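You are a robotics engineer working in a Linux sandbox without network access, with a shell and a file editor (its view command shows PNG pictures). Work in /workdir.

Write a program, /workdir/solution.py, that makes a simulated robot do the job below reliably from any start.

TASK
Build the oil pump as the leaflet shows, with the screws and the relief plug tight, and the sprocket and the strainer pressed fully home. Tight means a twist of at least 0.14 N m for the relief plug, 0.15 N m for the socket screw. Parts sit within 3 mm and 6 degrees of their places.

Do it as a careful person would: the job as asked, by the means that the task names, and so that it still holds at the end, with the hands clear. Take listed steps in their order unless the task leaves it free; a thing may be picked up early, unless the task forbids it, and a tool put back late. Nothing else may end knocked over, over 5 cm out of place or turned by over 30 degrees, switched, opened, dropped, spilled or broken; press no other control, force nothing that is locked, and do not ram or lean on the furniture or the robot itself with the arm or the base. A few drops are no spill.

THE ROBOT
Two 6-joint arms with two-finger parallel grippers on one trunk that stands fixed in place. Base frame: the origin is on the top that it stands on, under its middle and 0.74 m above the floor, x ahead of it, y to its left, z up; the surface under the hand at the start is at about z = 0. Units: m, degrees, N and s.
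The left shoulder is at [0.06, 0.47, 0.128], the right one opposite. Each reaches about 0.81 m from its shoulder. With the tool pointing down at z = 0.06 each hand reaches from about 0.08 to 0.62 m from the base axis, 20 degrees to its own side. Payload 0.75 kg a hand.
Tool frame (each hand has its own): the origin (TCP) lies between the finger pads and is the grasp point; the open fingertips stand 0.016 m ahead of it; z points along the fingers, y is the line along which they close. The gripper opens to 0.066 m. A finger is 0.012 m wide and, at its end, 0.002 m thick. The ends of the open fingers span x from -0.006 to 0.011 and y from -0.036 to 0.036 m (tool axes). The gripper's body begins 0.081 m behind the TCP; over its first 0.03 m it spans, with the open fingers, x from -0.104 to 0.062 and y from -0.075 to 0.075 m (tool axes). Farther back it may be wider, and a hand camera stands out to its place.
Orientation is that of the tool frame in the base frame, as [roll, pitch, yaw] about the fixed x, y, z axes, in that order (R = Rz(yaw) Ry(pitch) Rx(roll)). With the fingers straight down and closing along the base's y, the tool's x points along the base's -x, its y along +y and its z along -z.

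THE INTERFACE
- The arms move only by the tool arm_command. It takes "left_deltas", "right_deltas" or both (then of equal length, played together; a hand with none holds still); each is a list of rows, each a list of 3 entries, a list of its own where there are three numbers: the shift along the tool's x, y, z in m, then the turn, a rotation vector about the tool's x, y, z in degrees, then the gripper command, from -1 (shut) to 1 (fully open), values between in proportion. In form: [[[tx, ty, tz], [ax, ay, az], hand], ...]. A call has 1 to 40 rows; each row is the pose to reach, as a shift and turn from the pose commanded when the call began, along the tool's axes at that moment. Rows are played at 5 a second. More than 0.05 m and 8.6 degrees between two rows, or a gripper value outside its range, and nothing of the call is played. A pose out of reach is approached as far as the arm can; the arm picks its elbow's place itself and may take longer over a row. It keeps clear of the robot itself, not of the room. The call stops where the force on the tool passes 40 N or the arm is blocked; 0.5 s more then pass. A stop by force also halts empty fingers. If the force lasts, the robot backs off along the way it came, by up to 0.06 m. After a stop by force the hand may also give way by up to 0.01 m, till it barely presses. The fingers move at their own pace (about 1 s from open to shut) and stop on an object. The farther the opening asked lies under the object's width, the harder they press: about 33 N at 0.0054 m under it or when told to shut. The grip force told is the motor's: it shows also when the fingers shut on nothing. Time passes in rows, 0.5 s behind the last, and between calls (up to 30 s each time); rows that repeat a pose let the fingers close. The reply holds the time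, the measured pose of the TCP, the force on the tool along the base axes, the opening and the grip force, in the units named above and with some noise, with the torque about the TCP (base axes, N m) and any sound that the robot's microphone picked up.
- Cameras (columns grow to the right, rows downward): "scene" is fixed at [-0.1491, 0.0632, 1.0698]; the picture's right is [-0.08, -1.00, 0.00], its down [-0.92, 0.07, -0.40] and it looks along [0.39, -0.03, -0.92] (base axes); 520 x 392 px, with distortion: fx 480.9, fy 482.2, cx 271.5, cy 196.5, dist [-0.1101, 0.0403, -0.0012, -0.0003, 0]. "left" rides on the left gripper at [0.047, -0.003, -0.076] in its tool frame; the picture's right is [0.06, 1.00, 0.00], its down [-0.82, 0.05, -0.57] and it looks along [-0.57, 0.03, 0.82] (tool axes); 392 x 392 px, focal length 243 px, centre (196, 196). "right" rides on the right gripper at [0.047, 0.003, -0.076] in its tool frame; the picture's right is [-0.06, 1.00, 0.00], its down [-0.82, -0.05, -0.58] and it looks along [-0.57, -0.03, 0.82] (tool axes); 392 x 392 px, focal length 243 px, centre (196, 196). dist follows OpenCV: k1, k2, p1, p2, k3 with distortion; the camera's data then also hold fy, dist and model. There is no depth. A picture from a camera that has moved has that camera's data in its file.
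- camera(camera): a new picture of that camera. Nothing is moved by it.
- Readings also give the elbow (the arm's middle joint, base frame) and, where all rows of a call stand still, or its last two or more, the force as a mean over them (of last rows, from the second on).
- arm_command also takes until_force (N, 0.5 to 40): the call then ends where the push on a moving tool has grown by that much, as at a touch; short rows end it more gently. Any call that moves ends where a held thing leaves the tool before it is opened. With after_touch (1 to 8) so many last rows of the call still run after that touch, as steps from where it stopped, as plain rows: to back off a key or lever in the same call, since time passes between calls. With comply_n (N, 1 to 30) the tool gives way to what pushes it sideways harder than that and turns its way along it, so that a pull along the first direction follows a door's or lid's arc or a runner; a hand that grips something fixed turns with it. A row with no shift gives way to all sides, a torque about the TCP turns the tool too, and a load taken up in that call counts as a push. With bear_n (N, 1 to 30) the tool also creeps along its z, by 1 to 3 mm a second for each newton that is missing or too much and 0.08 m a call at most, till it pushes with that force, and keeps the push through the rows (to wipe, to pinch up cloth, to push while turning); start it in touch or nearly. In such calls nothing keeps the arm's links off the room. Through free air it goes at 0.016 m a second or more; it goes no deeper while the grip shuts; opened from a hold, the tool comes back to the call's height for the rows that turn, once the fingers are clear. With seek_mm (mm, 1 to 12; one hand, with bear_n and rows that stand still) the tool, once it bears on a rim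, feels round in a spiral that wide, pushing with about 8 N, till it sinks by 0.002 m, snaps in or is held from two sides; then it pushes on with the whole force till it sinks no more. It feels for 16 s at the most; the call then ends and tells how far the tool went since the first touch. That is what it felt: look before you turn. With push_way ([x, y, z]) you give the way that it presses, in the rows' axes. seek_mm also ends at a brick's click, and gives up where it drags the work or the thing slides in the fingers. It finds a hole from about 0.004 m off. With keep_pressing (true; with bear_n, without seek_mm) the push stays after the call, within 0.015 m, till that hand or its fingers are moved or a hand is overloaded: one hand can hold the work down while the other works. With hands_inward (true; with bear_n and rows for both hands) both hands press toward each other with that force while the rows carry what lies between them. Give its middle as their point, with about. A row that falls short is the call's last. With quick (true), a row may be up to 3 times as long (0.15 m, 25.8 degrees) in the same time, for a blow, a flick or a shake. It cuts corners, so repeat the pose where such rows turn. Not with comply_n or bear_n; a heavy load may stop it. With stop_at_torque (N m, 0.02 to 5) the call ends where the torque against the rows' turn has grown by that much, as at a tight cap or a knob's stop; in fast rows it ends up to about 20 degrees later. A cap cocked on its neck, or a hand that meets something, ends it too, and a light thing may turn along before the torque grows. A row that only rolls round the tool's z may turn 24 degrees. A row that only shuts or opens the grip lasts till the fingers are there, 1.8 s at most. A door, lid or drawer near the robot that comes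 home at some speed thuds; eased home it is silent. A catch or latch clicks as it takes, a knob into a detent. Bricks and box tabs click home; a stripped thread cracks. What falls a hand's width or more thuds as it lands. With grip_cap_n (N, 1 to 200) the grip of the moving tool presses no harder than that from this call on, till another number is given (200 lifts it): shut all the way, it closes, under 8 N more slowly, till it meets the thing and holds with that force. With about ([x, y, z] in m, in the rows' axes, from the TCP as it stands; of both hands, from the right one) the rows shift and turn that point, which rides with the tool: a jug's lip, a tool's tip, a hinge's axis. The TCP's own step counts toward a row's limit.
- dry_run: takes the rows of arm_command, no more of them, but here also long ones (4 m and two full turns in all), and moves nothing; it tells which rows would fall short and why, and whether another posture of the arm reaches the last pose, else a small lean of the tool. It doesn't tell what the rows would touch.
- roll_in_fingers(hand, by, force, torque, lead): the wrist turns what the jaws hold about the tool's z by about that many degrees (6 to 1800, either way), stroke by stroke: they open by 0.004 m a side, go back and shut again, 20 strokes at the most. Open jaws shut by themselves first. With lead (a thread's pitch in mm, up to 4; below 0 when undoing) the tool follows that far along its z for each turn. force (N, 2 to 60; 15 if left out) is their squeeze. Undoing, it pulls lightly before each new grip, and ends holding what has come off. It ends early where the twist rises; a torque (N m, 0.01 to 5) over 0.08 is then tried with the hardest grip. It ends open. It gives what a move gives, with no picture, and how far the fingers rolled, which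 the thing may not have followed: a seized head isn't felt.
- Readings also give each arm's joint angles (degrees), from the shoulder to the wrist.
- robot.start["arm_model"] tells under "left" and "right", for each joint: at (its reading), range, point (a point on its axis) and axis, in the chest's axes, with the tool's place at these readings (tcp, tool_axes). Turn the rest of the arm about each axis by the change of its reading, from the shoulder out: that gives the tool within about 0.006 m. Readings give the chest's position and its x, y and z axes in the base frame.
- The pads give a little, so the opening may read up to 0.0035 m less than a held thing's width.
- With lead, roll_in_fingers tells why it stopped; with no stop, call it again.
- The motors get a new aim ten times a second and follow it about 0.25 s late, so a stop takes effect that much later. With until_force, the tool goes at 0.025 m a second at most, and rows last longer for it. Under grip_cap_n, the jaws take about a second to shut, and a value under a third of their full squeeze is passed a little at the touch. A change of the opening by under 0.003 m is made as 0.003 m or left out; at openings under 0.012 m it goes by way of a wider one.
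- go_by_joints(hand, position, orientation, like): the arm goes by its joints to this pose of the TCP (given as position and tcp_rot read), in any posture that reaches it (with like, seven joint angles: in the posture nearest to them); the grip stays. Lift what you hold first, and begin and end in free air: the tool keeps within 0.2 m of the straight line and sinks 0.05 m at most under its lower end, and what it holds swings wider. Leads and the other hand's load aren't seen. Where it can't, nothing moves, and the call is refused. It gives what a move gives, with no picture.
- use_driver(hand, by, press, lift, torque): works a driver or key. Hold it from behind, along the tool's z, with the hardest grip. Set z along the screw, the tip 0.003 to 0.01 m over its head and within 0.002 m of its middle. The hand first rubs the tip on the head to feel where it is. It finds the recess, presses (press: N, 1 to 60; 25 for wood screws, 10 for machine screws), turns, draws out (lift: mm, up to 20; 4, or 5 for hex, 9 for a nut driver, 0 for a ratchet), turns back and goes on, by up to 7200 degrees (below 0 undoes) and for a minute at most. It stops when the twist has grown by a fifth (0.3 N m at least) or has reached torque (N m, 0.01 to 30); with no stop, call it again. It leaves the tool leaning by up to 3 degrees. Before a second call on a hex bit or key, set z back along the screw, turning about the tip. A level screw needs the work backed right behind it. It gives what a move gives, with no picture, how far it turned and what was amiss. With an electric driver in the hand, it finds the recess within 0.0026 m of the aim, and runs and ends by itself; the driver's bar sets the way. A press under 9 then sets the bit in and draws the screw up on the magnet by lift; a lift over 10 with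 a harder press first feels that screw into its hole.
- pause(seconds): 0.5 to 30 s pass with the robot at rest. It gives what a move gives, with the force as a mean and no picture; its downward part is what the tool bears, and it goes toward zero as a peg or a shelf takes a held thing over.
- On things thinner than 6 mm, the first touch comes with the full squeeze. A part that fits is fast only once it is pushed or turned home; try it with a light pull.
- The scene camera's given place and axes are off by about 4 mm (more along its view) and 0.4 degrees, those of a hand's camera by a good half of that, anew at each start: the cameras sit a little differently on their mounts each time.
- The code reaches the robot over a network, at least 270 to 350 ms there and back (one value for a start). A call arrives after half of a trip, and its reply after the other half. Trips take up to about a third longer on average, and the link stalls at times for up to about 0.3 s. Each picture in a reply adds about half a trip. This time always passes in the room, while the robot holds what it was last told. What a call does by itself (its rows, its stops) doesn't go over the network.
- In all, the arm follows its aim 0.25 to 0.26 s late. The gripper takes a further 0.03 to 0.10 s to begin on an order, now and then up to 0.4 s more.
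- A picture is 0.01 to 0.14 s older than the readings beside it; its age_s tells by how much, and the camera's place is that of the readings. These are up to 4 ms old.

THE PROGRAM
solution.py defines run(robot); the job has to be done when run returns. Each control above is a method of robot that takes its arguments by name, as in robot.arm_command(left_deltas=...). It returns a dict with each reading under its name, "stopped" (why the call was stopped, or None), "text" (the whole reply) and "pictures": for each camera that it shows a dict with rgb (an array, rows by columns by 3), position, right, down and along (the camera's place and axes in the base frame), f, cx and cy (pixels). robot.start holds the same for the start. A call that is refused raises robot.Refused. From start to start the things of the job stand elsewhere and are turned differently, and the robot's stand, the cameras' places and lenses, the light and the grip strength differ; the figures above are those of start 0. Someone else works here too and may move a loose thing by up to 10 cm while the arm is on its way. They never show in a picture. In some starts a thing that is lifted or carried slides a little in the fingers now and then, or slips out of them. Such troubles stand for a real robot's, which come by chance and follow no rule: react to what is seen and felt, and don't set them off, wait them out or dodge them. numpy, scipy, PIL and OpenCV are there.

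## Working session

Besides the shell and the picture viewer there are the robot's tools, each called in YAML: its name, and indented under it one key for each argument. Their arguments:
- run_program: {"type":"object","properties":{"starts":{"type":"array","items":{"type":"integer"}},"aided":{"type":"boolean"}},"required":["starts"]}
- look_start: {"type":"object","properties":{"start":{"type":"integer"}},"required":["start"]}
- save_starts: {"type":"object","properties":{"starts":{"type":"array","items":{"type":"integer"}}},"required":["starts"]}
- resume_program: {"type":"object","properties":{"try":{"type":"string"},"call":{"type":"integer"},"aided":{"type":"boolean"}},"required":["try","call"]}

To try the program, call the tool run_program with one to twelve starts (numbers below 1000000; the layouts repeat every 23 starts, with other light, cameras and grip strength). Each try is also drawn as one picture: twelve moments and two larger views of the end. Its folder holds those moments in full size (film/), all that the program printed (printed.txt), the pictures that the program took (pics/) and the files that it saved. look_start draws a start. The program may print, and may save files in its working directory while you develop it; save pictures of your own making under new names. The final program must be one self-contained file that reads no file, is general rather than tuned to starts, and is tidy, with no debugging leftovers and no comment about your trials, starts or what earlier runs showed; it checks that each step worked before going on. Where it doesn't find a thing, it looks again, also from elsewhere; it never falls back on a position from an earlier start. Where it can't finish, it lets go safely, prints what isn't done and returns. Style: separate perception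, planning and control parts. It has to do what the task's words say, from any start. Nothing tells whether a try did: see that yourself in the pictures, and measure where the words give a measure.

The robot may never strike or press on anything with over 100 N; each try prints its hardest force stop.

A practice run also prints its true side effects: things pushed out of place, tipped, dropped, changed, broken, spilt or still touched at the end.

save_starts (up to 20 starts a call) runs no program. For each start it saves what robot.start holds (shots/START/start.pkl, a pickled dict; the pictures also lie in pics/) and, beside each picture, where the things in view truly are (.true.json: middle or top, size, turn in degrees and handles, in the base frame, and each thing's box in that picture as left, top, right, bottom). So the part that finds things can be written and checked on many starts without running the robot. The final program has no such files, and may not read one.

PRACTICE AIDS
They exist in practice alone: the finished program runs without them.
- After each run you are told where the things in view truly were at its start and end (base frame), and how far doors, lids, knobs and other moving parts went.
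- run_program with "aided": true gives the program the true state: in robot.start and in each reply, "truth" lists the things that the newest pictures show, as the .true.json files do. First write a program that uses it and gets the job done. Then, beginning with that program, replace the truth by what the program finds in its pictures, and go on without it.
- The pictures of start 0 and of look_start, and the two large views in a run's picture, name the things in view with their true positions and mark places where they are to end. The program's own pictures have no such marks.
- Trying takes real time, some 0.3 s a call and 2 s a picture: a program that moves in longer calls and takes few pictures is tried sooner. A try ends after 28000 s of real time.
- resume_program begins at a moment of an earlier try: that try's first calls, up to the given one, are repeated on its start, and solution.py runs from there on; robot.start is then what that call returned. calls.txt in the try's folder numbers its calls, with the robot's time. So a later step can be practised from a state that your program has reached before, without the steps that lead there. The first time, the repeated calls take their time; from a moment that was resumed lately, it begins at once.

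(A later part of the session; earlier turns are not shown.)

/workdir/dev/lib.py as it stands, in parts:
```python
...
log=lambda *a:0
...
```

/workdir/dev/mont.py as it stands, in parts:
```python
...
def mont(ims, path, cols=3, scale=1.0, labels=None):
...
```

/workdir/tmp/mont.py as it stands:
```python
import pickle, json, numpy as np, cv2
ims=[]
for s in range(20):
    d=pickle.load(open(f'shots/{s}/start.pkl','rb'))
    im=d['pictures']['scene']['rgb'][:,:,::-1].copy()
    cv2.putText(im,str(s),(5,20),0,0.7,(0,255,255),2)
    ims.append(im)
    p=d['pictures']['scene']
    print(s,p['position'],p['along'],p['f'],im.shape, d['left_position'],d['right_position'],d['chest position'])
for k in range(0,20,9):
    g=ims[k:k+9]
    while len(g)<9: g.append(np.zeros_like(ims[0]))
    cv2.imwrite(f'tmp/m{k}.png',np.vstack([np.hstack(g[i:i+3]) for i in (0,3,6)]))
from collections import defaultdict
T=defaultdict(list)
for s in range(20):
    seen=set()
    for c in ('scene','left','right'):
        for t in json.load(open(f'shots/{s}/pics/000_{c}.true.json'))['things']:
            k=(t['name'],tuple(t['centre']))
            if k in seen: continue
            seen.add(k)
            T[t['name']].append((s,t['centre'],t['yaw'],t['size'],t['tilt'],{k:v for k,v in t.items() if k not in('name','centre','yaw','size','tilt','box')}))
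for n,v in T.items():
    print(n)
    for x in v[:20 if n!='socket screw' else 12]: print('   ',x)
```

```bash
cd /workdir && cat src/90_job.py dev/rec.py dev/e1.py dev/e2.py dev/build.sh dev/lg.sh dev/see.py dev/lib.py dev/ed.py
```

```text
# ---------------------------------------------------------------------------------------------------------
# The job
# ---------------------------------------------------------------------------------------------------------

class Job:
    def __init__(self, robot):
        self.robot, self.bench = robot, Bench(None)
        self.overview = Overview(robot, self.bench)
        self.hands = [Hand(robot, side, self.bench) for side in ("left", "right")]
        self.bench.trunk = Thing("robot", trunk_shape([hand.arm.chain.points[1] for hand in self.hands]))
        self.active = None

    def rest_pose(self, hand):
        return hand.planner.beside_shoulder(215, -20, 240)

    def use(self, hand):
        """Gives the bench to one hand."""
        if self.active not in (None, hand):
            self.active.travel(self.rest_pose(self.active))
        self.active = hand

    def survey(self):
        """Finds the things on the bench with the fixed camera, swinging the arms out of its view."""
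        for hand in self.hands:
            hand.arm.relax()
        for radius, bearing in ((215, -20), (430, 50), (215, -20)):
            for hand in self.hands:
                hand.arm.follow([hand.arm.chain.reach(hand.planner.beside_shoulder(radius, bearing, 240))])
            self.overview.shoot()
            if bearing < 0 and (share := self.overview.find_fixtures()) > 0.6:
                break
        if share < 0.3:
            raise Trouble("the pump body, a tray or the leaflet doesn't show")
        for part in self.bench.loose():
            part.pose = next((T for share, T in self.overview.places_of(part) if share > 0.45), None)
        dev_survey(self)  #DEV

    def get_bearings(self, hand):
        """Lets a hand find its camera's place on it, its own place over the bench, and its tray."""
        arm, bench, inward = hand.arm, self.bench, -np.sign(hand.arm.chain.points[1][1])
        self.use(hand)
        arm.follow([arm.chain.reach(pose((150, -300 * inward, 200), pointing_down(0, -20)))])
        for opening in (25, 66):
            arm.grip(opening)
            hand.eye.learn_mount()
        body, tray, fixes = apply(bench.body.pose, (0, 0, 40)), bench.trays[hand.side], 0
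        for yaw, distance in ((50, 270), (95, 200), (20, 240), (70, 220)):
            if fixes < 2:
                hand.travel(hand.planner.view(body, hand.eye.mount, distance, yaw * inward))
                fixes += hand.look()[1] is not None
        if fixes < 2:
            raise Trouble(f"the {hand.side} hand's camera doesn't show the pump body")
        for yaw, distance in ((10, 260), (50, 230)):
            hand.travel(hand.planner.view((body + tray.pose[:3, 3]) / 2, hand.eye.mount, distance, yaw * inward))
            fit = hand.look(tray)[1]
            if fit and fit.share(tray) > 0.4:
                tray.pose, tray.information = fit.pose_of(tray), np.linalg.inv(fit.covariance_of(tray))
        tray.information = None
        bench.seat_parts()
        dev_survey(self)  #DEV

    def find(self, part):
        """Looks for a loose part: where it was, where the fixed camera suspects it, and then all over the bench."""
        def places():
            if part.pose is not None:
                yield part.pose[:3, 3]
            self.use(None)
            self.overview.shoot(afresh=True)
            yield from [T[:3, 3] for _, T in self.overview.places_of(part)[:3]]
            yield from [np.array([x, y, 0.0]) for y in range(-400, 561, 160) for x in (60, 220, 380)]

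        for place in places():
            hand = self.hands[int(place[1] < self.bench.body.pose[1, 3] - 80)]
            outward = place - hand.arm.chain.points[1]
            viewpoint = hand.planner.view(place, hand.eye.mount, 220, np.degrees(np.arctan2(outward[1], outward[0])))
            if viewpoint is not None:
                self.use(hand)
                hand.travel(viewpoint, Arm.FULL_OPENING)
                if hand.scan(part, place, 160):
                    return
        raise Trouble(f"the {part.name} is nowhere to be seen")

    def fetch(self, part):
        """Takes a part with the hand that fits it best; gives that hand and the part's turn against the body."""
        for _ in range(5):
            if part.pose is None:
                self.find(part)
            plans = [(*hand.planner.grasp(part, part.width + Hand.SPARE_OPENING), hand) for hand in self.hands]
            cost, hold, turn, hand = min(plans, key=lambda plan: plan[0])
            log(part.name, hand.side, "cost", cost, "hold", None if hold is None else to_angles(hold[:3, :3]), "turn", turn)  #DEV
            if not np.isfinite(cost):
                raise Trouble(f"no hand can fit the {part.name}")
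            self.use(hand)
            try:
                if hand.pick(part, hold):
                    return hand, turn
            except Moved as trouble:
                log("TROUBLE", trouble)  #DEV
                hand.arm.grip(part.width + Hand.SPARE_OPENING)
                self.find(part)
        raise Trouble(f"the {part.name} can't be taken")

    def fit(self, part):
        bench = self.bench
        hand, turn = self.fetch(part)
        hand.arm.sounds.clear()
        hand.bring(turn)
        for mouth in part.mouths:
            hand.enter(mouth, turn)
        hand.lower(turn)
        hand.release()
        part.pose = bench.place_of(part, part.let_go if part.lead else part.home, yaw_of(inverse(bench.body.pose) @ part.pose))
        bench.fitted.append(part)
        hand.withdraw(part)
        hand.measure(part)
        if part.push and not (part.snaps and hand.arm.has_heard("snap")):
            self.use(self.hands[0])
            log("OVER", part.name, self.hands[0].press_home(part))  #DEV
            self.hands[0].measure(part)

    def tighten(self, part):
        self.use(self.hands[0])
        log("TWIST", part.name, self.hands[0].turn_down(part))  #DEV


# ---- development harness ----
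import pickle, time, os, sys, traceback
np.set_printoptions(precision=2, suppress=True, linewidth=190)
class Recorder:
    def __init__(s, robot):
        s.robot, s.start, s.Refused, s.log = robot, robot.start, robot.Refused, []
    def __getattr__(s, name):
        def call(**kw):
            try: r = getattr(s.robot, name)(**kw)
            except s.Refused as e:
                s.log.append((name, kw, ('refused', str(e)))); log('REFUSED', name, e); raise
            s.log.append((name, kw, r)); DEV['clock'] = r.get('clock', DEV['clock']); DEV['n'] += 1; return r
        return call
    def save(s): pickle.dump((s.start, [(n, k, {a: b for a, b in r.items() if a != 'pictures' or k.get('camera') == 'scene'} if isinstance(r, dict) else r) for n, k, r in s.log]), open('rec.pkl', 'wb'))
LOG = []; DEV = dict(clock=0, n=0, rec=None)
def log(*a):
    with open('log.txt', 'a') as f: print(f"{DEV['n']:4d} {DEV['clock']:6.0f}", *[round(float(x), 2) if isinstance(x, (float, np.floating)) else x for x in a], file=f)
def sound(r): return ' '.join(l for l in r['text'].split('\n') if not l.startswith(('left_','right_','clock','chest','left joints allow','right joints allow')))[:400]
def dev_command(arm, options):
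    s = sound(arm.reply)
    if s.strip() or arm.stop: log('    !', arm.side, options, arm.stop, s)
TRUE = {'cover': 'pump cover', 'sprocket': 'chain sprocket', 'strainer': 'oil strainer'}
def true_name(n): return TRUE.get(n, 'socket screw' if n.startswith('screw') else 'dowel' if n.startswith('dowel') else n)
def truth_of(part, T):
    T = DEV.get('shift', np.eye(4)) @ T
    tr = [t for t in DEV['rec'].log[-1][2].get('truth', []) if t['name'] == true_name(part.name)]
    if not tr: return ''
    h = part.shape.corners()[:, 2].max(); c = apply(T, (0, 0, h / 2))
    t = min(tr, key=lambda t: np.linalg.norm(np.array(t['centre']) * 1000 - c))
    return f"true-believed {np.array(t['centre']) * 1000 - c} yaw {t['yaw']} ({yaw_of(T):.1f}) tilt {t['tilt']} z {t['foot_top_z']}"
def dev_look(hand, fit, before, things, loose):
    a = hand.arm; held = [(hand.held.name, a.tool() @ hand.grasp)] if hand.held else []
    log(f'  look#{len(LOG)}', None if fit is None else (round(fit.share(), 2), fit.count()), difference(a.tool(), before), truth_of(hand.held, held[0][1]) if held else '')
    for p in loose:
        if fit: log('     ', p.name, round(fit.share(p), 2), fit.matched[p.name], difference(fit.pose_of(p), p.pose), 'z', fit.pose_of(p)[2, 3], truth_of(p, fit.pose_of(p)))
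    LOG.append(('look', a.side, DEV['rec'].log[-1][2], hand.eye.camera()[0], hand.eye.mount, a.opening, [(t.name, fit.pose_of(t) if fit else t.pose) for t in things], held))
def dev_grasp(hand, fit, thing):
    log(f'  grasp#{len(LOG)}', round(fit.share(), 2), fit.count(), difference(fit.pose_of(thing), thing.pose))
    LOG.append(('grasp', hand.side, DEV['rec'].log[-1][2], hand.eye.mount, hand.eye.mount, hand.arm.opening, [], [(thing.name, fit.pose_of(thing))]))
def dev_depth(hand, tag, h, turn):
    log('  ' + tag, h, difference(hand.arm.tool() @ hand.grasp, hand.bench.place_of(hand.held, h, turn)), 'F', hand.arm.force, 'open', hand.arm.opening)
def dev_press(arm, give):
    J = arm.chain.jacobian(arm.joints); w = np.r_[np.degrees(arm.force) / 1000, arm.reply[arm.side + '_torque']]
    if 0: log('      tau', -J.T @ w, 'lag', arm.aim - arm.aim_for(arm.joints), 'give', give)
def dev_survey(job):
    tr = {t['name']: t for t in job.robot.start.get('truth', [])}; b = job.bench
    log('SURVEY', *[f"{difference(t.pose, b.body.pose)[[0, 1, 5]]}" for t in b.trays.values()], 'body', b.body.pose[:2, 3], round(yaw_of(b.body.pose), 2), [p.name for p in b.loose() if p.pose is None])
    if 'hex key' in tr: DEV['shift'] = flat_pose(*(np.array(tr['hex key']['centre'][:2]) * 1000 + [-52, 273])) @ inverse(b.body.pose)
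def _module(): sys.modules.setdefault(__name__, type(sys)(__name__)).__dict__.update({k: v for k, v in globals().items() if isinstance(v, type)})
def _robots(job, r):
    job.robot = r
    if hasattr(job, 'overview'): job.overview.robot = r
    for h in job.hands: h.arm.robot = h.eye.robot = r
def checkpoint(job, name):
    r = job.robot; _robots(job, None); _module()
    job.shift = DEV.get('shift', np.eye(4)); pickle.dump((job, DEV['n'], DEV['clock']), open(f"cp_{name.replace(' ', '_')}.pkl", 'wb')); log('CHECKPOINT', name, 'call', DEV['n']); _robots(job, r)
def restore(robot, path):
    _module(); job, DEV['n'], DEV['clock'] = pickle.load(open(path, 'rb')); _robots(job, robot)
    fresh = {p.name: p for p in list_parts()}
    for p in job.bench.parts: p.__dict__.update({k: v for k, v in fresh[p.name].__dict__.items() if k not in ('pose', 'information') and (k not in p.__dict__ or k in Part.__dataclass_fields__)})
    job.bench.body.shape = body_shape(); DEV['shift'] = getattr(job, 'shift', np.eye(4))
    for h in job.hands: h.arm.note(robot.pause(seconds=0.5)); h.arm.relax()
    return job
def run(robot):
    rec = DEV['rec'] = Recorder(robot)
    try: experiment(rec)
    except Exception: print(traceback.format_exc()[-90:]); log(traceback.format_exc()[-1500:])
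    finally:
        rec.save(); pickle.dump(LOG, open('log.pkl', 'wb'))
def experiment(robot):
    job = Job(robot); job.survey()
    for hand in job.hands: job.get_bearings(hand)
    checkpoint(job, 'prep'); b = job.bench
    for part in b.parts:
        job.fit(part); checkpoint(job, part.name)
        if part.name == 'relief plug': job.tighten(part); checkpoint(job, 'plug tight')
        if part.name == 'screw 4':
            for s in b.parts[9:13]: job.tighten(s)
            checkpoint(job, 'screws tight')
    job.use(None); log('DONE'); print('DONE')
def experiment(robot):
    job = restore(robot, '/workdir/runs/034_start8/cp_screw_4_tight.pkl'); b = job.bench
    for t in b.trays.values(): t.information = None
    for part in b.parts[13:]:
        job.fit(part); checkpoint(job, part.name)
#!/bin/bash
# build.sh -> final program (without #DEV lines); build.sh a b -> src + dev/rec.py + dev/a.py + dev/b.py
cd /workdir
if [ -n "$1" ]; then cat src/*.py dev/rec.py > solution.py; for f in "$@"; do cat dev/$f.py >> solution.py; done
else cat src/*.py | grep -v '#DEV$' > solution.py; fi
python -m py_compile solution.py && wc -l solution.py
#!/bin/bash
# lg.sh RUN [regex] : compact log
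f=$(ls -d /workdir/runs/$1*/log.txt | head -1)
grep -vE 'route [0-9]+ [1-9]' $f | grep -E "${2:-.}" | sed -E 's/  +/ /g; s/\[ /[/g; s/true-believed/t-b/' | cut -c1-${3:-150}
exec(open('dev/lib.py').read())
SH={p.name:p.shape for p in list_parts()}; SH.update({'body':body_shape(),'left tray':tray_shape(55),'right tray':tray_shape(56)})
L=pickle.load(open(glob.glob(f'runs/{sys.argv[1]}*/log.pkl')[0],'rb'))
ims=[];lab=[]
for a in sys.argv[2:]:
    i=int(a.rstrip('rf')); tag,side,r,cam,M,op,th,held=L[i]; v=View(r['pictures'][side]); v.free=1-v.silhouette(fingers_shape(op),inverse(M),1)
    sc=1 if 'f' in a else 2
    im=overlay(v,cam,[Thing(n,SH[n],T) for n,T in th+held],scale=sc) if 'r' not in a else cv2.resize(v.rgb.astype(np.uint8),None,fx=sc,fy=sc,interpolation=cv2.INTER_CUBIC)
    ims.append(im if 'f' in a else im[60:500,180:620]); lab.append(f'{i} {tag}')
mont(ims,'tmp/a.png',3,1,lab)
import sys, pickle, glob, time, json, os; sys.path.insert(0,'/workdir/dev')
from mont import *
log=lambda *a:0
for f in sorted(glob.glob('/workdir/src/*.py')): exec(compile(open(f).read(),f,'exec'))
np.set_printoptions(precision=2,suppress=True,linewidth=190)
from scipy.spatial.transform import Rotation as Rot
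def told_tool(r,side): return pose(np.array(r[side+'_position'])*1000,Rot.from_euler('xyz',r[side+'_tcp_rot'],degrees=True).as_matrix())
def overlay(view,camera,things,blockers=(),scale=2,mask=True):
    im=cv2.resize(view.rgb.astype(np.uint8),None,fx=scale,fy=scale,interpolation=cv2.INTER_CUBIC)
    if mask:
        cs,_=cv2.findContours(cv2.resize(view.free,None,fx=scale,fy=scale,interpolation=0),cv2.RETR_LIST,cv2.CHAIN_APPROX_SIMPLE); cv2.drawContours(im,cs,-1,(0,200,255),1)
    for t,e in zip(things,visible_edges(view,camera,things,blockers)):
        if not len(e): continue
        px,nr=view.place_edges(e,inverse(camera)@t.pose); off,c=view.find_edges(e,px,nr,2)
        for p,g in zip(px,(c>7)&(np.abs(off)<0.8)):
            cv2.circle(im,tuple(int(v) for v in ((p+0.5)*scale-0.5)*16),14,(0,255,0) if g else (255,0,255),-1,cv2.LINE_AA,4)
    return im
def sub(f,a,b,cnt=1):
    f=find(f); s=open(f).read(); assert a in s,(f,a); open(f,'w').write(s.replace(a,b,cnt))
def block(f,a,b,new):
    f=find(f); s=open(f).read(); i=s.index(a); j=s.index(b,i+1) if b else len(s); open(f,'w').write(s[:i]+new+s[j:])
def find(f):
    import glob
    return f if '/' in f else glob.glob(f'/workdir/src/*{f}*.py')[0]
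```

```bash
cd /workdir && for s in 1 2; do echo "== $s"; dev/lg.sh 037_start$s 'SURVEY|fixtures|TROUBLE'; dev/lg.sh 037_start$s . | grep -A14 'relief piston right' | head -24; done
```

```text
== 1
 5 9 fixtures [0.96 0.71 0.91 0.99]
 5 9 SURVEY [0.66 227.97 0.3 ] [-0.56 -236.22 0.02] body [250.47 93.88] -0.2 ['idler gear', 'cover']
 18 40 SURVEY [1. 225.83 0.18] [-0.56 -236.22 0.02] body [250.47 93.88] -0.2 ['idler gear', 'cover']
 32 66 SURVEY [1. 225.83 0.18] [-0.68 -236.07 -0.07] body [250.47 93.88] -0.2 ['idler gear', 'cover']
 273 584 TROUBLE the fingers missed the relief piston
 253 540 relief piston right cost 1.71 hold [180. -0. 135.] turn 120.0
 256 552 look#68 (0.89, 324) [0.56 0.71 -0.27 0.13 -0.07 -0.01] 
 258 555 look#69 (0.84, 217) [-0.01 -0.01 0.18 0.06 0. -0.03] 
 266 570 line_up 8 [-4.44 -9.39 -12.94 -0.52 0.02 0.75]
 272 582 line_up 5 [-5.04 -10.25 -11.24 -0.81 -0.02 1.15]
 273 584 gripped relief piston 0.0 moved [0.64 1.64 0.67 -0.5 0.12 -0.02]
 273 584 TROUBLE the fingers missed the relief piston
 276 590 look#70 (0.94, 459) [0.14 -0.16 0.03 0.13 0.04 0.14] 
 276 590 scan cover [0.19, 0.17, 0.13] [427.82 -32.33]
 276 590 scan shaft seal [0.07, 0.0, 0.0] [296.31 -33.46]
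 276 590 scan sprocket [0.12, 0.07, 0.07] [299.51 -32.83]
 280 600 look#71 None [0. 0. 0. 0. 0. 0.] 
 280 600 scan cover [0.19, 0.19, 0.12] [518.07 -599.04]
 280 600 scan shaft seal [0.37, 0.19, 0.19] [364.73 -569.65]
 280 600 scan sprocket [0.1, 0.07, 0.05] [253.65 -578.09]
== 2
 5 9 fixtures [0.97 0.66 0.9 1. ]
 5 9 SURVEY [-0.98 224.21 0.07] [1.64 -235.29 -0.06] body [260.31 90.65] 0.39 ['idler gear']
 18 42 SURVEY [-1.45 225.86 0.12] [1.64 -235.29 -0.06] body [260.31 90.65] 0.39 ['idler gear']
 32 69 SURVEY [-1.45 225.86 0.12] [1.64 -235.99 -0.11] body [260.31 90.65] 0.39 ['idler gear']
 265 562 TROUBLE the fingers missed the relief piston
 245 516 relief piston right cost 1.71 hold [180. -0. 135.] turn 105.0
 248 528 look#64 (0.84, 221) [0.13 0.47 -0.18 0.19 0.1 -0.07] 
 250 531 look#65 (0.82, 152) [-0.45 -0.59 0.15 0.06 0.01 -0.02] 
 258 547 line_up 8 [-24.43 11.71 -6.2 -0.45 0.32 3.58]
 264 560 line_up 5 [-25.54 11.88 -5.03 -0.29 0.08 3.86]
 265 562 gripped relief piston 0.0 moved [-0.11 -0.53 0.38 0.09 0. 0.07]
 265 562 TROUBLE the fingers missed the relief piston
 268 570 look#66 (0.92, 423) [0.74 0.08 -1.18 0.12 -0.14 -0.01] 
 268 570 scan cover [0.14, 0.13, 0.13] [420.5 41.88]
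 268 570 scan shaft seal [0.15, 0.04, 0.0] [354.26 -160.87]
 268 570 scan sprocket [0.17, 0.15, 0.05] [307.63 -22.86]
 272 581 look#67 None [0. 0. 0. 0. 0. 0.] 
 272 581 scan cover [0.98, 0.71, 0.38] [368.38 488.27]
 272 581 scan shaft seal [0.15, 0.11, 0.07] [335.59 372.59]
 272 581 scan sprocket [0.1, 0.09, 0.08] [376.82 536.97]
```

```bash
cd /workdir && for s in 4 5 6; do echo "== $s"; dev/lg.sh 037_start$s . 190| tail -32 | head -22; done
```

```text
== 4
 700 1465 line_up 3 [-0.34 0.54 0. -0.12 -0.21 0.16]
 702 1471 stroke 329.22 open 11.5 twist -0.01 z 42.68
 706 1480 line_up 2 [-0.06 0.04 0. -0.26 -0.54 0.35]
 708 1486 ! left {'stop_at_torque': 0.1} stopped in row 15 (left hand): the held thing left the tool; the commanded pose is now the measured one stopped in row 15 (left hand): the held thing
 709 1488 wound [0.] open 0.0
 710 1488 stroke 319.04 open 0.0 twist 0.0 z 42
 712 1492 ! left {} stopped in row 9 (left hand): the force on the tool passed its limit at 46 N (the readings are from after the stop); the commanded pose is now the measured one stops so f
 714 1494 look#121 (0.82, 434) [0.28 -0.12 -0.42 -0.08 0.11 -0.01] 
 715 1499 ! left {} None stops so far: 1, the hardest at 46 N
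 716 1501 ! left {} it is far from its aim left hand out of reach, approached as far as the arm can: row 2 (row 2: joint 6 at its end (1 is at the shoulder); short by 0.001 m and 9.0 degrees
 717 1502 Traceback (most recent call last):
 File "solution.py", line 1871, in run
 try: experiment(rec)
 ~~~~~~~~~~^^^^^
 File "solution.py", line 1883, in experiment
 for s in b.parts[9:13]: job.tighten(s)
 ~~~~~~~~~~~^^^
 File "solution.py", line 1803, in tighten
 log("TWIST", part.name, self.hands[0].turn_down(part)) #DEV
 ~~~~~~~~~~~~~~~~~~~~~~~^^^^^^
 File "solution.py", line 1642, in turn_down
 arm.line_up(grip_pose(), FINGERTIP, (-0.5, 0.5), 0.5 if twists else 0.8, 3.0, 5)
== 5
 139 294 ! left {} it is far from its aim left hand out of reach, approached as far as the arm can: row 1 (row 1: the arm would meet the robot's body; short by 0.014 m and 2.0 degrees)
 139 294 REFUSED go_by_joints it found no way there; nothing moved
 139 294 arm.move(shifted(part.pose @ hold, UP * 0.3), 6.0)
 ~~~~~~~~^^^^^^^^^^^^^^^^^^^^^^^^^^^^^^^^^^^^^^^^^^
 File "solution.py", line 1146, in move
 self.follow(path, stride=stride, free=free)
 ~~~~~~~~~~~^^^^^^^^^^^^^^^^^^^^^^^^^^^^^^^^
 File "solution.py", line 1127, in follow
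 self.play(aims[1:] + [self.aim_for(here)])
 ~~~~~~~~~^^^^^^^^^^^^^^^^^^^^^^^^^^^^^^^^^
 File "solution.py", line 1100, in play
 if not self.command(steps, **options):
 ~~~~~~~~~~~~^^^^^^^^^^^^^^^^^^
 File "solution.py", line 1087, in command
 self.relax()
 ~~~~~~~~~~^^
 File "solution.py", line 1073, in relax
 self.note(self.robot.go_by_joints(hand=self.side, position=(T[:3, 3] / 1000).tolist(),
 ~~~~~~~~~~~~~~~~~~~~~~~^^^^^^^^^^^^^^^^^^^^^^^^^^^^^^^^^^^^^^^^^^^^^^^^^^^^^
 orientation=to_angles(T[:3, :3]).tolist(),
 ^^^^^^^^^^^^^^^^^^^^^^^^^^^^^^^^^^^^^^^^^^
 like=np.insert(self.aim, 2, 0.0).tolist()))
== 6
 5 8 fixtures [0.54 0.91 0.85 0.87]
 7 19 ! right {} stopped in row 17 (right hand): the force on the tool passed its limit at 64 N (the readings are from after the stop); the commanded pose is now the measured one stops so fa
 8 20 Traceback (most recent call last):
 File "solution.py", line 1871, in run
 try: experiment(rec)
 ~~~~~~~~~~^^^^^
 File "solution.py", line 1876, in experiment
 job = Job(robot); job.survey()
 ~~~~~~~~~~^^
 File "solution.py", line 1708, in survey
 hand.arm.follow([hand.arm.chain.reach(hand.planner.beside_shoulder(radius, bearing, 240))])
 ~~~~~~~~~~~~~~~^^^^^^^^^^^^^^^^^^^^^^^^^^^^^^^^^^^^^^^^^^^^^^^^^^^^^^^^^^^^^^^^^^^^^^^^^^^^
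 File "solution.py", line 1127, in follow
 self.play(aims[1:] + [self.aim_for(here)])
 ~~~~~~~~~^^^^^^^^^^^^^^^^^^^^^^^^^^^^^^^^^
 File "solution.py", line 1101, in play
 raise Trouble(f"the {self.side} arm was stopped: {self.stop}")
<run_path>.Trouble: the right arm was stopped: stopped in row 17 (right hand): the force on the tool passed its limit at 64 N (the readings are from after the stop); the commanded pose is no
```

```bash
cd /workdir && python - <<'E'
import json,glob
for s in range(20):
    f=glob.glob(f'shots/{s}/pics/*scene*.true.json')[0]; d=json.load(open(f)); 
    th=d if isinstance(d,list) else d.get('things',d)
    if s==0: print(type(d), (d.keys() if isinstance(d,dict) else d[0].keys())); print([t['name'] for t in th])
    k=[t for t in th if t['name']=='hex key']
    print(s,{a:b for a,b in k[0].items() if a not in('name','box')} if k and s<3 else (k[0].get('yaw'),k[0].get('centre'),k[0].get('size')) if k else None)
E
ls runs/037_start1 runs/037_start6 runs/037_start6/film; ls runs | tail
```

```text
<class 'dict'> dict_keys(['time_s', 'things'])
['idler pin', 'drive gear', 'relief piston', 'relief spring', 'pump cover', 'shaft seal', 'relief plug', 'chain sprocket', 'oil strainer', 'socket screw', 'socket screw', 'socket screw', 'socket screw', 'hex key', 'leaflet']
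0 {'centre': [0.307, -0.178, 0.07], 'size': [0.08, 0.018, 0.11], 'yaw': -90.0, 'tilt': 0, 'foot_top_z': [0.015, 0.125]}
1 {'centre': [0.307, -0.178, 0.07], 'size': [0.08, 0.018, 0.11], 'yaw': -90.0, 'tilt': 0, 'foot_top_z': [0.015, 0.125]}
2 {'centre': [0.307, -0.178, 0.07], 'size': [0.08, 0.018, 0.11], 'yaw': -90.0, 'tilt': 0, 'foot_top_z': [0.015, 0.125]}
3 (-90.0, [0.257, -0.178, 0.07], [0.08, 0.018, 0.11])
4 (-90.0, [0.307, -0.178, 0.07], [0.08, 0.018, 0.11])
5 (-90.0, [0.257, -0.228, 0.07], [0.08, 0.018, 0.11])
6 (-90.0, [0.307, -0.178, 0.07], [0.08, 0.018, 0.11])
7 (-90.0, [0.307, -0.178, 0.07], [0.08, 0.018, 0.11])
8 (-90.0, [0.257, -0.228, 0.07], [0.08, 0.018, 0.11])
9 (-90.0, [0.307, -0.178, 0.07], [0.08, 0.018, 0.11])
10 (-90.0, [0.307, -0.178, 0.07], [0.08, 0.018, 0.11])
11 (-90.0, [0.257, -0.228, 0.07], [0.08, 0.018, 0.11])
12 (-90.0, [0.307, -0.178, 0.07], [0.08, 0.018, 0.11])
13 (-90.0, [0.307, -0.178, 0.07], [0.08, 0.018, 0.11])
14 (-90.0, [0.307, -0.178, 0.07], [0.08, 0.018, 0.11])
15 (-90.0, [0.257, -0.228, 0.07], [0.08, 0.018, 0.11])
16 (-90.0, [0.307, -0.178, 0.07], [0.08, 0.018, 0.11])
17 (-90.0, [0.307, -0.178, 0.07], [0.08, 0.018, 0.11])
18 (-90.0, [0.307, -0.178, 0.07], [0.08, 0.018, 0.11])
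19 (-90.0, [0.307, -0.178, 0.07], [0.08, 0.018, 0.11])
runs/037_start1:
calls.txt
cp_dowel_1.pkl
cp_dowel_2.pkl
cp_drive_gear.pkl
cp_idler_gear.pkl
cp_idler_pin.pkl
cp_prep.pkl
film
film.png
log.pkl
log.txt
pics
printed.txt
rec.pkl
solution.py

runs/037_start6:
calls.txt
film
film.png
log.pkl
log.txt
pics
printed.txt
rec.pkl
solution.py

runs/037_start6/film:
00_0s.png
01_0s.png
02_6s.png
03_6s.png
04_9s.png
05_9s.png
06_15s.png
07_15s.png
08_20s.png
09_20s.png
10_20s.png
11_20s.png
033_start8
034_start8
035_start8
036_start8
037_start0
037_start1
037_start2
037_start4
037_start5
037_start6
```

```bash
cd /workdir && python dev/see.py 037_start1 68f 69f && python - <<'E'
from PIL import Image
a=Image.open('/workdir/tmp/a.png'); print(a.size)
E
```

```text
(1176, 392)
```

View /workdir/tmp/a.png

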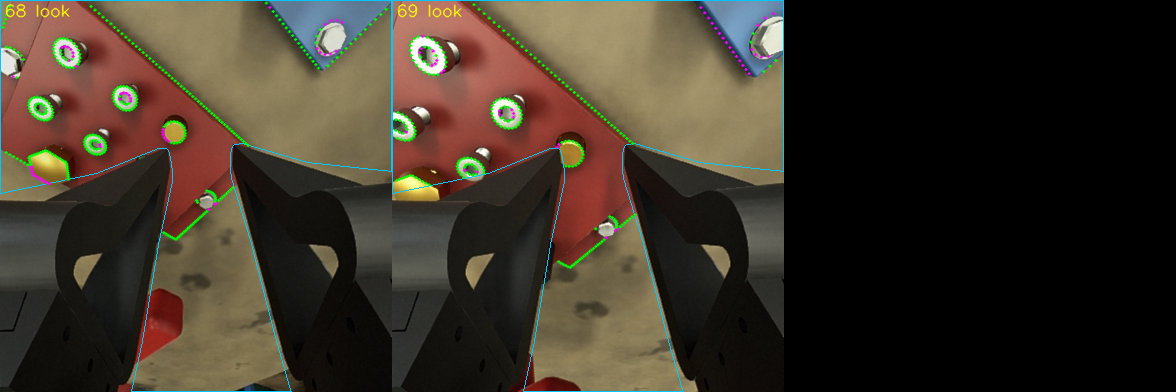

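View /workdir/runs/037_start6/film/11_20s.png

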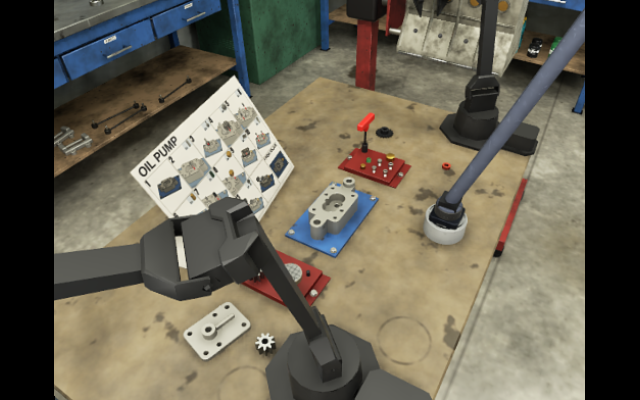

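```bash
cd /workdir && python - <<'E'
exec(open('dev/lib.py').read())
for s,a,b in ((1,255,274),(2,248,260)):
    st,L=pickle.load(open(f'runs/037_start{s}/rec.pkl','rb'))
    print(s)
    for i in range(a,b):
        n,k,r=L[i]
        if 'right_position' in r: print(i,n,np.array(r['right_position'])*1000,r['right_tcp_rot'],r['right_ft_force'],r['right_torque'],r['right_opening'])
E
dev/lg.sh 037_start0 . | grep -A8 'relief piston right'; dev/lg.sh 037_start4 . | grep -A8 'relief piston right'; ls runs/037_start1/film
```

```text
1
256 arm_command [275.9 -90.5  61.7] [179.3, -4.8, 127.6] [-2.6, -2.0, -1.7] [0.13, -0.16, 0.0] 0.028
258 arm_command [275.6 -88.6  63.8] [179.2, -5.2, 128.2] [3.0, 4.1, 0.3] [-0.03, 0.14, 0.02] 0.028
259 arm_command [275.8 -88.9  62.4] [179.0, -5.0, 127.9] [-1.8, -3.1, -0.5] [0.08, -0.11, -0.01] 0.028
260 arm_command [275.5 -89.   61.9] [179.0, -5.1, 128.0] [-1.5, -2.5, -1.9] [0.19, -0.07, -0.01] 0.028
261 arm_command [275.4 -89.   61.9] [179.0, -5.0, 127.8] [-2.0, -3.7, 0.4] [0.13, -0.1, 0.05] 0.028
262 arm_command [274.8 -90.6  62.8] [179.3, -4.8, 127.8] [-2.5, -4.7, -1.6] [-0.01, -0.06, 0.06] 0.028
263 arm_command [274.4 -90.7  61.7] [179.1, -4.9, 128.2] [-4.1, -6.1, -0.8] [0.12, -0.13, 0.01] 0.028
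264 arm_command [275.5 -90.3  62.6] [178.9, -4.8, 128.1] [-3.8, -5.5, -0.6] [0.14, -0.13, 0.01] 0.028
265 arm_command [274.1 -90.9  62.5] [179.1, -4.9, 128.1] [-3.4, -6.1, -0.3] [0.1, -0.1, 0.04] 0.028
266 arm_command [275.7 -89.9  51.3] [179.2, -4.7, 127.7] [-0.9, -1.5, -0.8] [0.19, -0.06, -0.04] 0.028
267 arm_command [276.5 -87.5  53.7] [178.9, -5.0, 127.9] [2.1, 4.0, 0.5] [-0.15, 0.15, -0.04] 0.028
268 arm_command [278.5 -89.1  54.1] [179.0, -4.9, 127.6] [0.5, 0.3, -1.0] [0.19, -0.05, 0.01] 0.028
269 arm_command [275.6 -89.1  51.4] [179.1, -5.0, 127.9] [-1.3, -0.9, -1.4] [0.13, 0.0, -0.03] 0.028
270 arm_command [275.5 -90.2  52. ] [179.2, -4.9, 127.8] [-4.0, -6.7, -0.8] [0.12, -0.07, 0.02] 0.028
271 arm_command [274.6 -90.8  52. ] [178.9, -5.1, 127.6] [-0.4, -0.9, -1.5] [0.2, -0.05, -0.02] 0.028
272 arm_command [274.  -92.   52.5] [179.4, -5.0, 127.6] [-2.5, -3.8, -0.9] [0.1, -0.16, -0.02] 0.0
273 arm_command [273.5 -91.2  52.9] [179.4, -5.2, 127.7] [-2.6, -4.6, -1.0] [0.04, -0.11, 0.03] 0.028
2
248 arm_command [ 295.4 -115.6   53.2] [179.5, -4.5, 128.9] [1.5, 1.6, -2.0] [0.03, 0.07, 0.0] 0.0283
250 arm_command [ 295.6 -117.    52.4] [179.5, -4.4, 129.2] [-2.4, -2.6, -2.2] [0.17, -0.14, -0.04] 0.0283
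251 arm_command [ 294.  -114.7   52.9] [179.4, -4.5, 129.0] [-0.3, -1.1, -2.7] [0.17, -0.09, 0.0] 0.0283
252 arm_command [ 294.3 -114.3   53.1] [179.2, -4.5, 129.2] [-0.5, -0.3, -1.7] [0.13, -0.05, -0.02] 0.0283
253 arm_command [ 294.1 -113.7   54.9] [179.3, -4.7, 129.2] [-2.3, -3.7, -0.8] [0.15, 0.0, -0.04] 0.0283
254 arm_command [ 296.5 -115.1   54.6] [179.3, -4.7, 129.4] [-3.3, -3.8, -1.5] [0.19, -0.04, -0.09] 0.0283
255 arm_command [ 293.6 -114.4   54.1] [179.5, -4.6, 129.1] [-1.7, -2.3, -2.0] [0.18, -0.05, -0.03] 0.0283
256 arm_command [ 295.4 -113.8   54.7] [179.1, -4.6, 129.3] [-3.1, -3.7, -1.7] [0.17, -0.08, -0.03] 0.0283
257 arm_command [ 295.5 -113.9   55.6] [179.2, -4.6, 129.5] [-2.9, -3.7, -1.2] [0.12, -0.06, -0.03] 0.0283
258 arm_command [ 296.6 -114.3   44. ] [179.6, -4.4, 129.0] [-1.5, -2.3, -1.9] [0.16, -0.06, -0.05] 0.0283
259 arm_command [ 296.5 -112.7   46.3] [179.2, -4.5, 129.2] [1.0, 1.8, -0.6] [0.04, 0.01, -0.01] 0.0283
 197 378 relief piston right cost 1.72 hold [180. -0. 135.] turn 120.0
 200 388 look#48 (0.79, 242) [1.35 -0.09 0.02 0.41 -0.03 0.12] 
 202 391 look#49 (0.83, 147) [-0.35 0.01 -0.25 0.06 -0.12 -0.03] 
 202 391 line_up 0 [0.96 1.06 0. -0.03 0.23 0.02]
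 206 399 line_up 3 [-0.09 0.36 0. -0.15 0.04 0.07]
 207 401 gripped relief piston 12.5 moved [-0. 0.02 0.11 -0.04 0.01 0. ]
 212 413 look#50 (0.88, 430) [-0.38 0.27 -0.59 -0. -0.08 -0.1 ] t-b [0.09 -0.02 0.18] yaw 30.0 (119.8) tilt 0 z [0.088, 0.11]
 212 413 grasp#51 0.62 13 [-0.28 0.05 -0.05 -0.1 0.07 -0. ]
 214 416 look#52 (0.84, 392) [0.22 -0.19 -0.04 -0.02 -0.02 -0.01] t-b [0.07 -0.84 1.05] yaw 30.0 (120.0) tilt 0 z [0.068, 0.09]
 202 396 relief piston right cost 1.71 hold [180. -0. 135.] turn 105.0
 205 408 look#48 (0.81, 243) [1.01 0.27 -0.04 0.32 0.03 0.1 ] 
 207 411 look#49 (0.83, 140) [0.1 0.01 -0.33 -0.02 -0.07 -0.06] 
 207 411 line_up 0 [0.54 0.34 0. 0.25 0.15 -0.04]
 210 417 line_up 2 [-0.12 -0.65 0. -0.01 -0.01 -0.01]
 211 419 gripped relief piston 12.5 moved [0.16 -0. 0.09 0.03 0.03 0. ]
 216 430 look#50 (0.93, 333) [-0.27 -0.02 -0.21 0.18 -0.23 0.01] t-b [0.59 0.23 0.35] yaw 15.0 (105.0) tilt 0 z [0.088, 0.11]
 216 430 grasp#51 0.68 15 [-0.43 0.01 0.03 0.01 -0.1 0. ]
 218 433 look#52 (0.92, 305) [-0.18 0.24 0.09 -0.01 0.02 0.03] t-b [0.36 0.03 0.84] yaw 15.0 (105.1) tilt 1 z [0.065, 0.087]
00_0s.png
01_28s.png
02_71s.png
03_95s.png
04_138s.png
05_170s.png
06_238s.png
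07_302s.png
08_418s.png
09_531s.png
10_667s.png
11_739s.png
```

```bash
cd /workdir && dev/lg.sh 037_start1 '! right|scan|TROUBLE|route' 250 | head -40; python - <<'E'
exec(open('dev/lib.py').read())
for s in (1,2):
    st,L=pickle.load(open(f'runs/037_start{s}/rec.pkl','rb'))
    print(s,[(i,n,len(k.get('right_deltas',[]))) for i,(n,k,r) in enumerate(L[:260]) if 'right_deltas' in k or k.get('hand')=='right'])
E
```

```text
 89 175 scan idler gear [0.2, 0.19, 0.15] [448.05 -58.5 ]
 89 175 scan cover [0.09, 0.08, 0.05] [402.56 83.65]
 89 175 scan shaft seal [0.13, 0.04, 0.04] [338.8 -99.24]
 89 175 scan sprocket [0.09, 0.08, 0.06] [300.74 -31.97]
 91 179 scan idler gear [0.23, 0.19, 0.17] [414.64 70.68]
 91 179 scan cover [0.09, 0.09, 0.08] [404.91 80.49]
 91 179 scan shaft seal [0.15, 0.11, 0.07] [295.98 -35.54]
 91 179 scan sprocket [0.08, 0.07, 0.07] [323.96 -28.43]
 93 182 scan idler gear [0.21, 0.18, 0.17] [426.08 26.03]
 93 182 scan cover [0.1, 0.07, 0.07] [434.31 -30.16]
 93 182 scan shaft seal [0.17, 0.07, 0.04] [338.59 -99.31]
 93 182 scan sprocket [0.1, 0.09, 0.05] [325.14 -27.12]
 94 189 ! right {} None right hand out of reach, approached as far as the arm can: row 18 (row 18: the arm would meet the robot's body; short by 0.02 m and 1.0 degrees)
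 95 189 scan idler gear [0.14, 0.11, 0.09] [173.31 -238.28]
 95 189 scan cover [0.08, 0.08, 0.04] [-44.82 -442.44]
 95 189 scan shaft seal [0.0, 0.0, 0.0] [154.44 -415.89]
 95 189 scan sprocket [0.08, 0.05, 0.03] [12.94 -380.1 ]
 97 194 scan idler gear [0.35, 0.26, 0.19] [235.75 -303.97]
 97 194 scan cover [0.11, 0.11, 0.09] [304.26 -279.74]
 97 194 scan shaft seal [0.11, 0.07, 0.0] [262.86 -276.18]
 97 194 scan sprocket [0.53, 0.14, 0.12] [239.05 -300.12]
 99 199 scan idler gear [0.18, 0.15, 0.13] [517.74 -267.52]
 99 199 scan cover [0.05, 0.04, 0.03] [494.49 -283.39]
 99 199 scan shaft seal [0.11, 0.07, 0.04] [391.22 -560.82]
 99 199 scan sprocket [0.09, 0.06, 0.04] [522.15 -238.93]
 101 205 scan idler gear [0.26, 0.17, 0.17] [78.06 -131.83]
 101 205 scan cover [0.14, 0.14, 0.09] [95.04 -86.3 ]
 101 205 scan shaft seal [0.78, 0.78, 0.78] [79.67 -115.42]
 101 205 scan sprocket [0.2, 0.14, 0.08] [78.65 -125.99]
 103 210 scan idler gear [0.14, 0.12, 0.12] [183.62 -206.81]
 103 210 scan cover [0.1, 0.06, 0.04] [377.71 -91.43]
 103 210 scan shaft seal [0.07, 0.04, 0.0] [332.9 -199.51]
 103 210 scan sprocket [0.65, 0.09, 0.06] [243.36 -297.98]
 105 215 scan idler gear [0.27, 0.18, 0.18] [445.87 -86.65]
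 105 215 scan cover [0.18, 0.11, 0.07] [512.02 -84.1 ]
 105 215 scan shaft seal [0.19, 0.0, 0.0] [327.53 -198.18]
 105 215 scan sprocket [0.11, 0.04, 0.03] [451.81 -81.46]
 107 223 scan idler gear [0.16, 0.14, 0.1] [198.22 -64.07]
 107 223 scan cover [0.12, 0.07, 0.05] [74.18 -62.75]
 107 223 scan shaft seal [0.81, 0.81, 0.41] [79.68 -115.22]
1 [(1, 'go_by_joints', 0), (3, 'arm_command', 11), (19, 'arm_command', 9), (20, 'arm_command', 2), (22, 'arm_command', 2), (24, 'arm_command', 15), (26, 'arm_command', 7), (28, 'arm_command', 16), (30, 'arm_command', 10), (32, 'arm_command', 16), (87, 'arm_command', 15), (89, 'arm_command', 5), (91, 'arm_command', 5), (93, 'arm_command', 21), (95, 'arm_command', 14), (97, 'arm_command', 9), (99, 'arm_command', 15), (101, 'arm_command', 9), (103, 'arm_command', 10), (105, 'arm_command', 26), (107, 'arm_command', 14), (109, 'arm_command', 9), (111, 'arm_command', 15), (254, 'arm_command', 19), (256, 'arm_command', 10), (258, 'arm_command', 5), (259, 'arm_command', 5)]
2 [(1, 'go_by_joints', 0), (3, 'arm_command', 11), (19, 'arm_command', 9), (20, 'arm_command', 2), (22, 'arm_command', 2), (24, 'arm_command', 13), (26, 'arm_command', 11), (28, 'arm_command', 16), (30, 'arm_command', 10), (32, 'arm_command', 15), (100, 'arm_command', 14), (102, 'arm_command', 13), (104, 'arm_command', 9), (106, 'arm_command', 15), (108, 'arm_command', 9), (110, 'arm_command', 10), (112, 'arm_command', 24), (114, 'arm_command', 11), (116, 'arm_command', 16), (118, 'arm_command', 14), (246, 'arm_command', 20), (248, 'arm_command', 10), (250, 'arm_command', 5), (251, 'arm_command', 5), (252, 'arm_command', 5), (253, 'arm_command', 5), (254, 'arm_command', 5), (255, 'arm_command', 5), (256, 'arm_command', 5), (257, 'arm_command', 5), (258, 'arm_command', 10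), (259, 'arm_command', 5)]
```

```bash
cd /workdir && for r in 037_start0 037_start1 037_start2 037_start4 037_start5 027_start10 027_start3 027_start8; do echo -n "$r: "; python - <<E
import re,numpy as np
big=[];n=0;part=''
for l in open('runs/$r/log.txt'):
    m=re.match(r'\s*\d+\s+\d+ (.*) (left|right) cost',l)
    if m: part=m.group(1)
    if 'look#' in l and 'true-believed' in l:
        v=np.array(re.search(r'true-believed \[([^\]]*)\]',l).group(1).split(),float); t=int(re.search(r'tilt (\d+)',l).group(1)); n+=1
        if np.abs(v).max()>1.8 or t>2: big.append((part,v.round(1).tolist(),t))
print(n,big[:8])
E
done; grep -l "left the tool" runs/0[23]*/log.txt; python - <<'E'
exec(open('/workdir/dev/lib.py').read())
ims=[]
for s in (1,2):
    st,L=pickle.load(open(f'/workdir/runs/037_start{s}/rec.pkl','rb'))
    ims+= [np.asarray(st['pictures']['scene']['rgb']),np.asarray([r for n,k,r in L if k.get('camera')=='scene'][0]['pictures']['scene']['rgb'])]
mont(ims,'/workdir/tmp/a.png',2,1,['']*4)
E
```

```text
037_start0: 34 []
037_start1: 11 []
037_start2: 11 []
037_start4: 28 []
037_start5: 5 []
027_start10: 17 []
027_start3: 17 []
027_start8: 17 []
runs/029_start8/log.txt
runs/032_start8/log.txt
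runs/033_start8/log.txt
runs/037_start0/log.txt
runs/037_start4/log.txt
```

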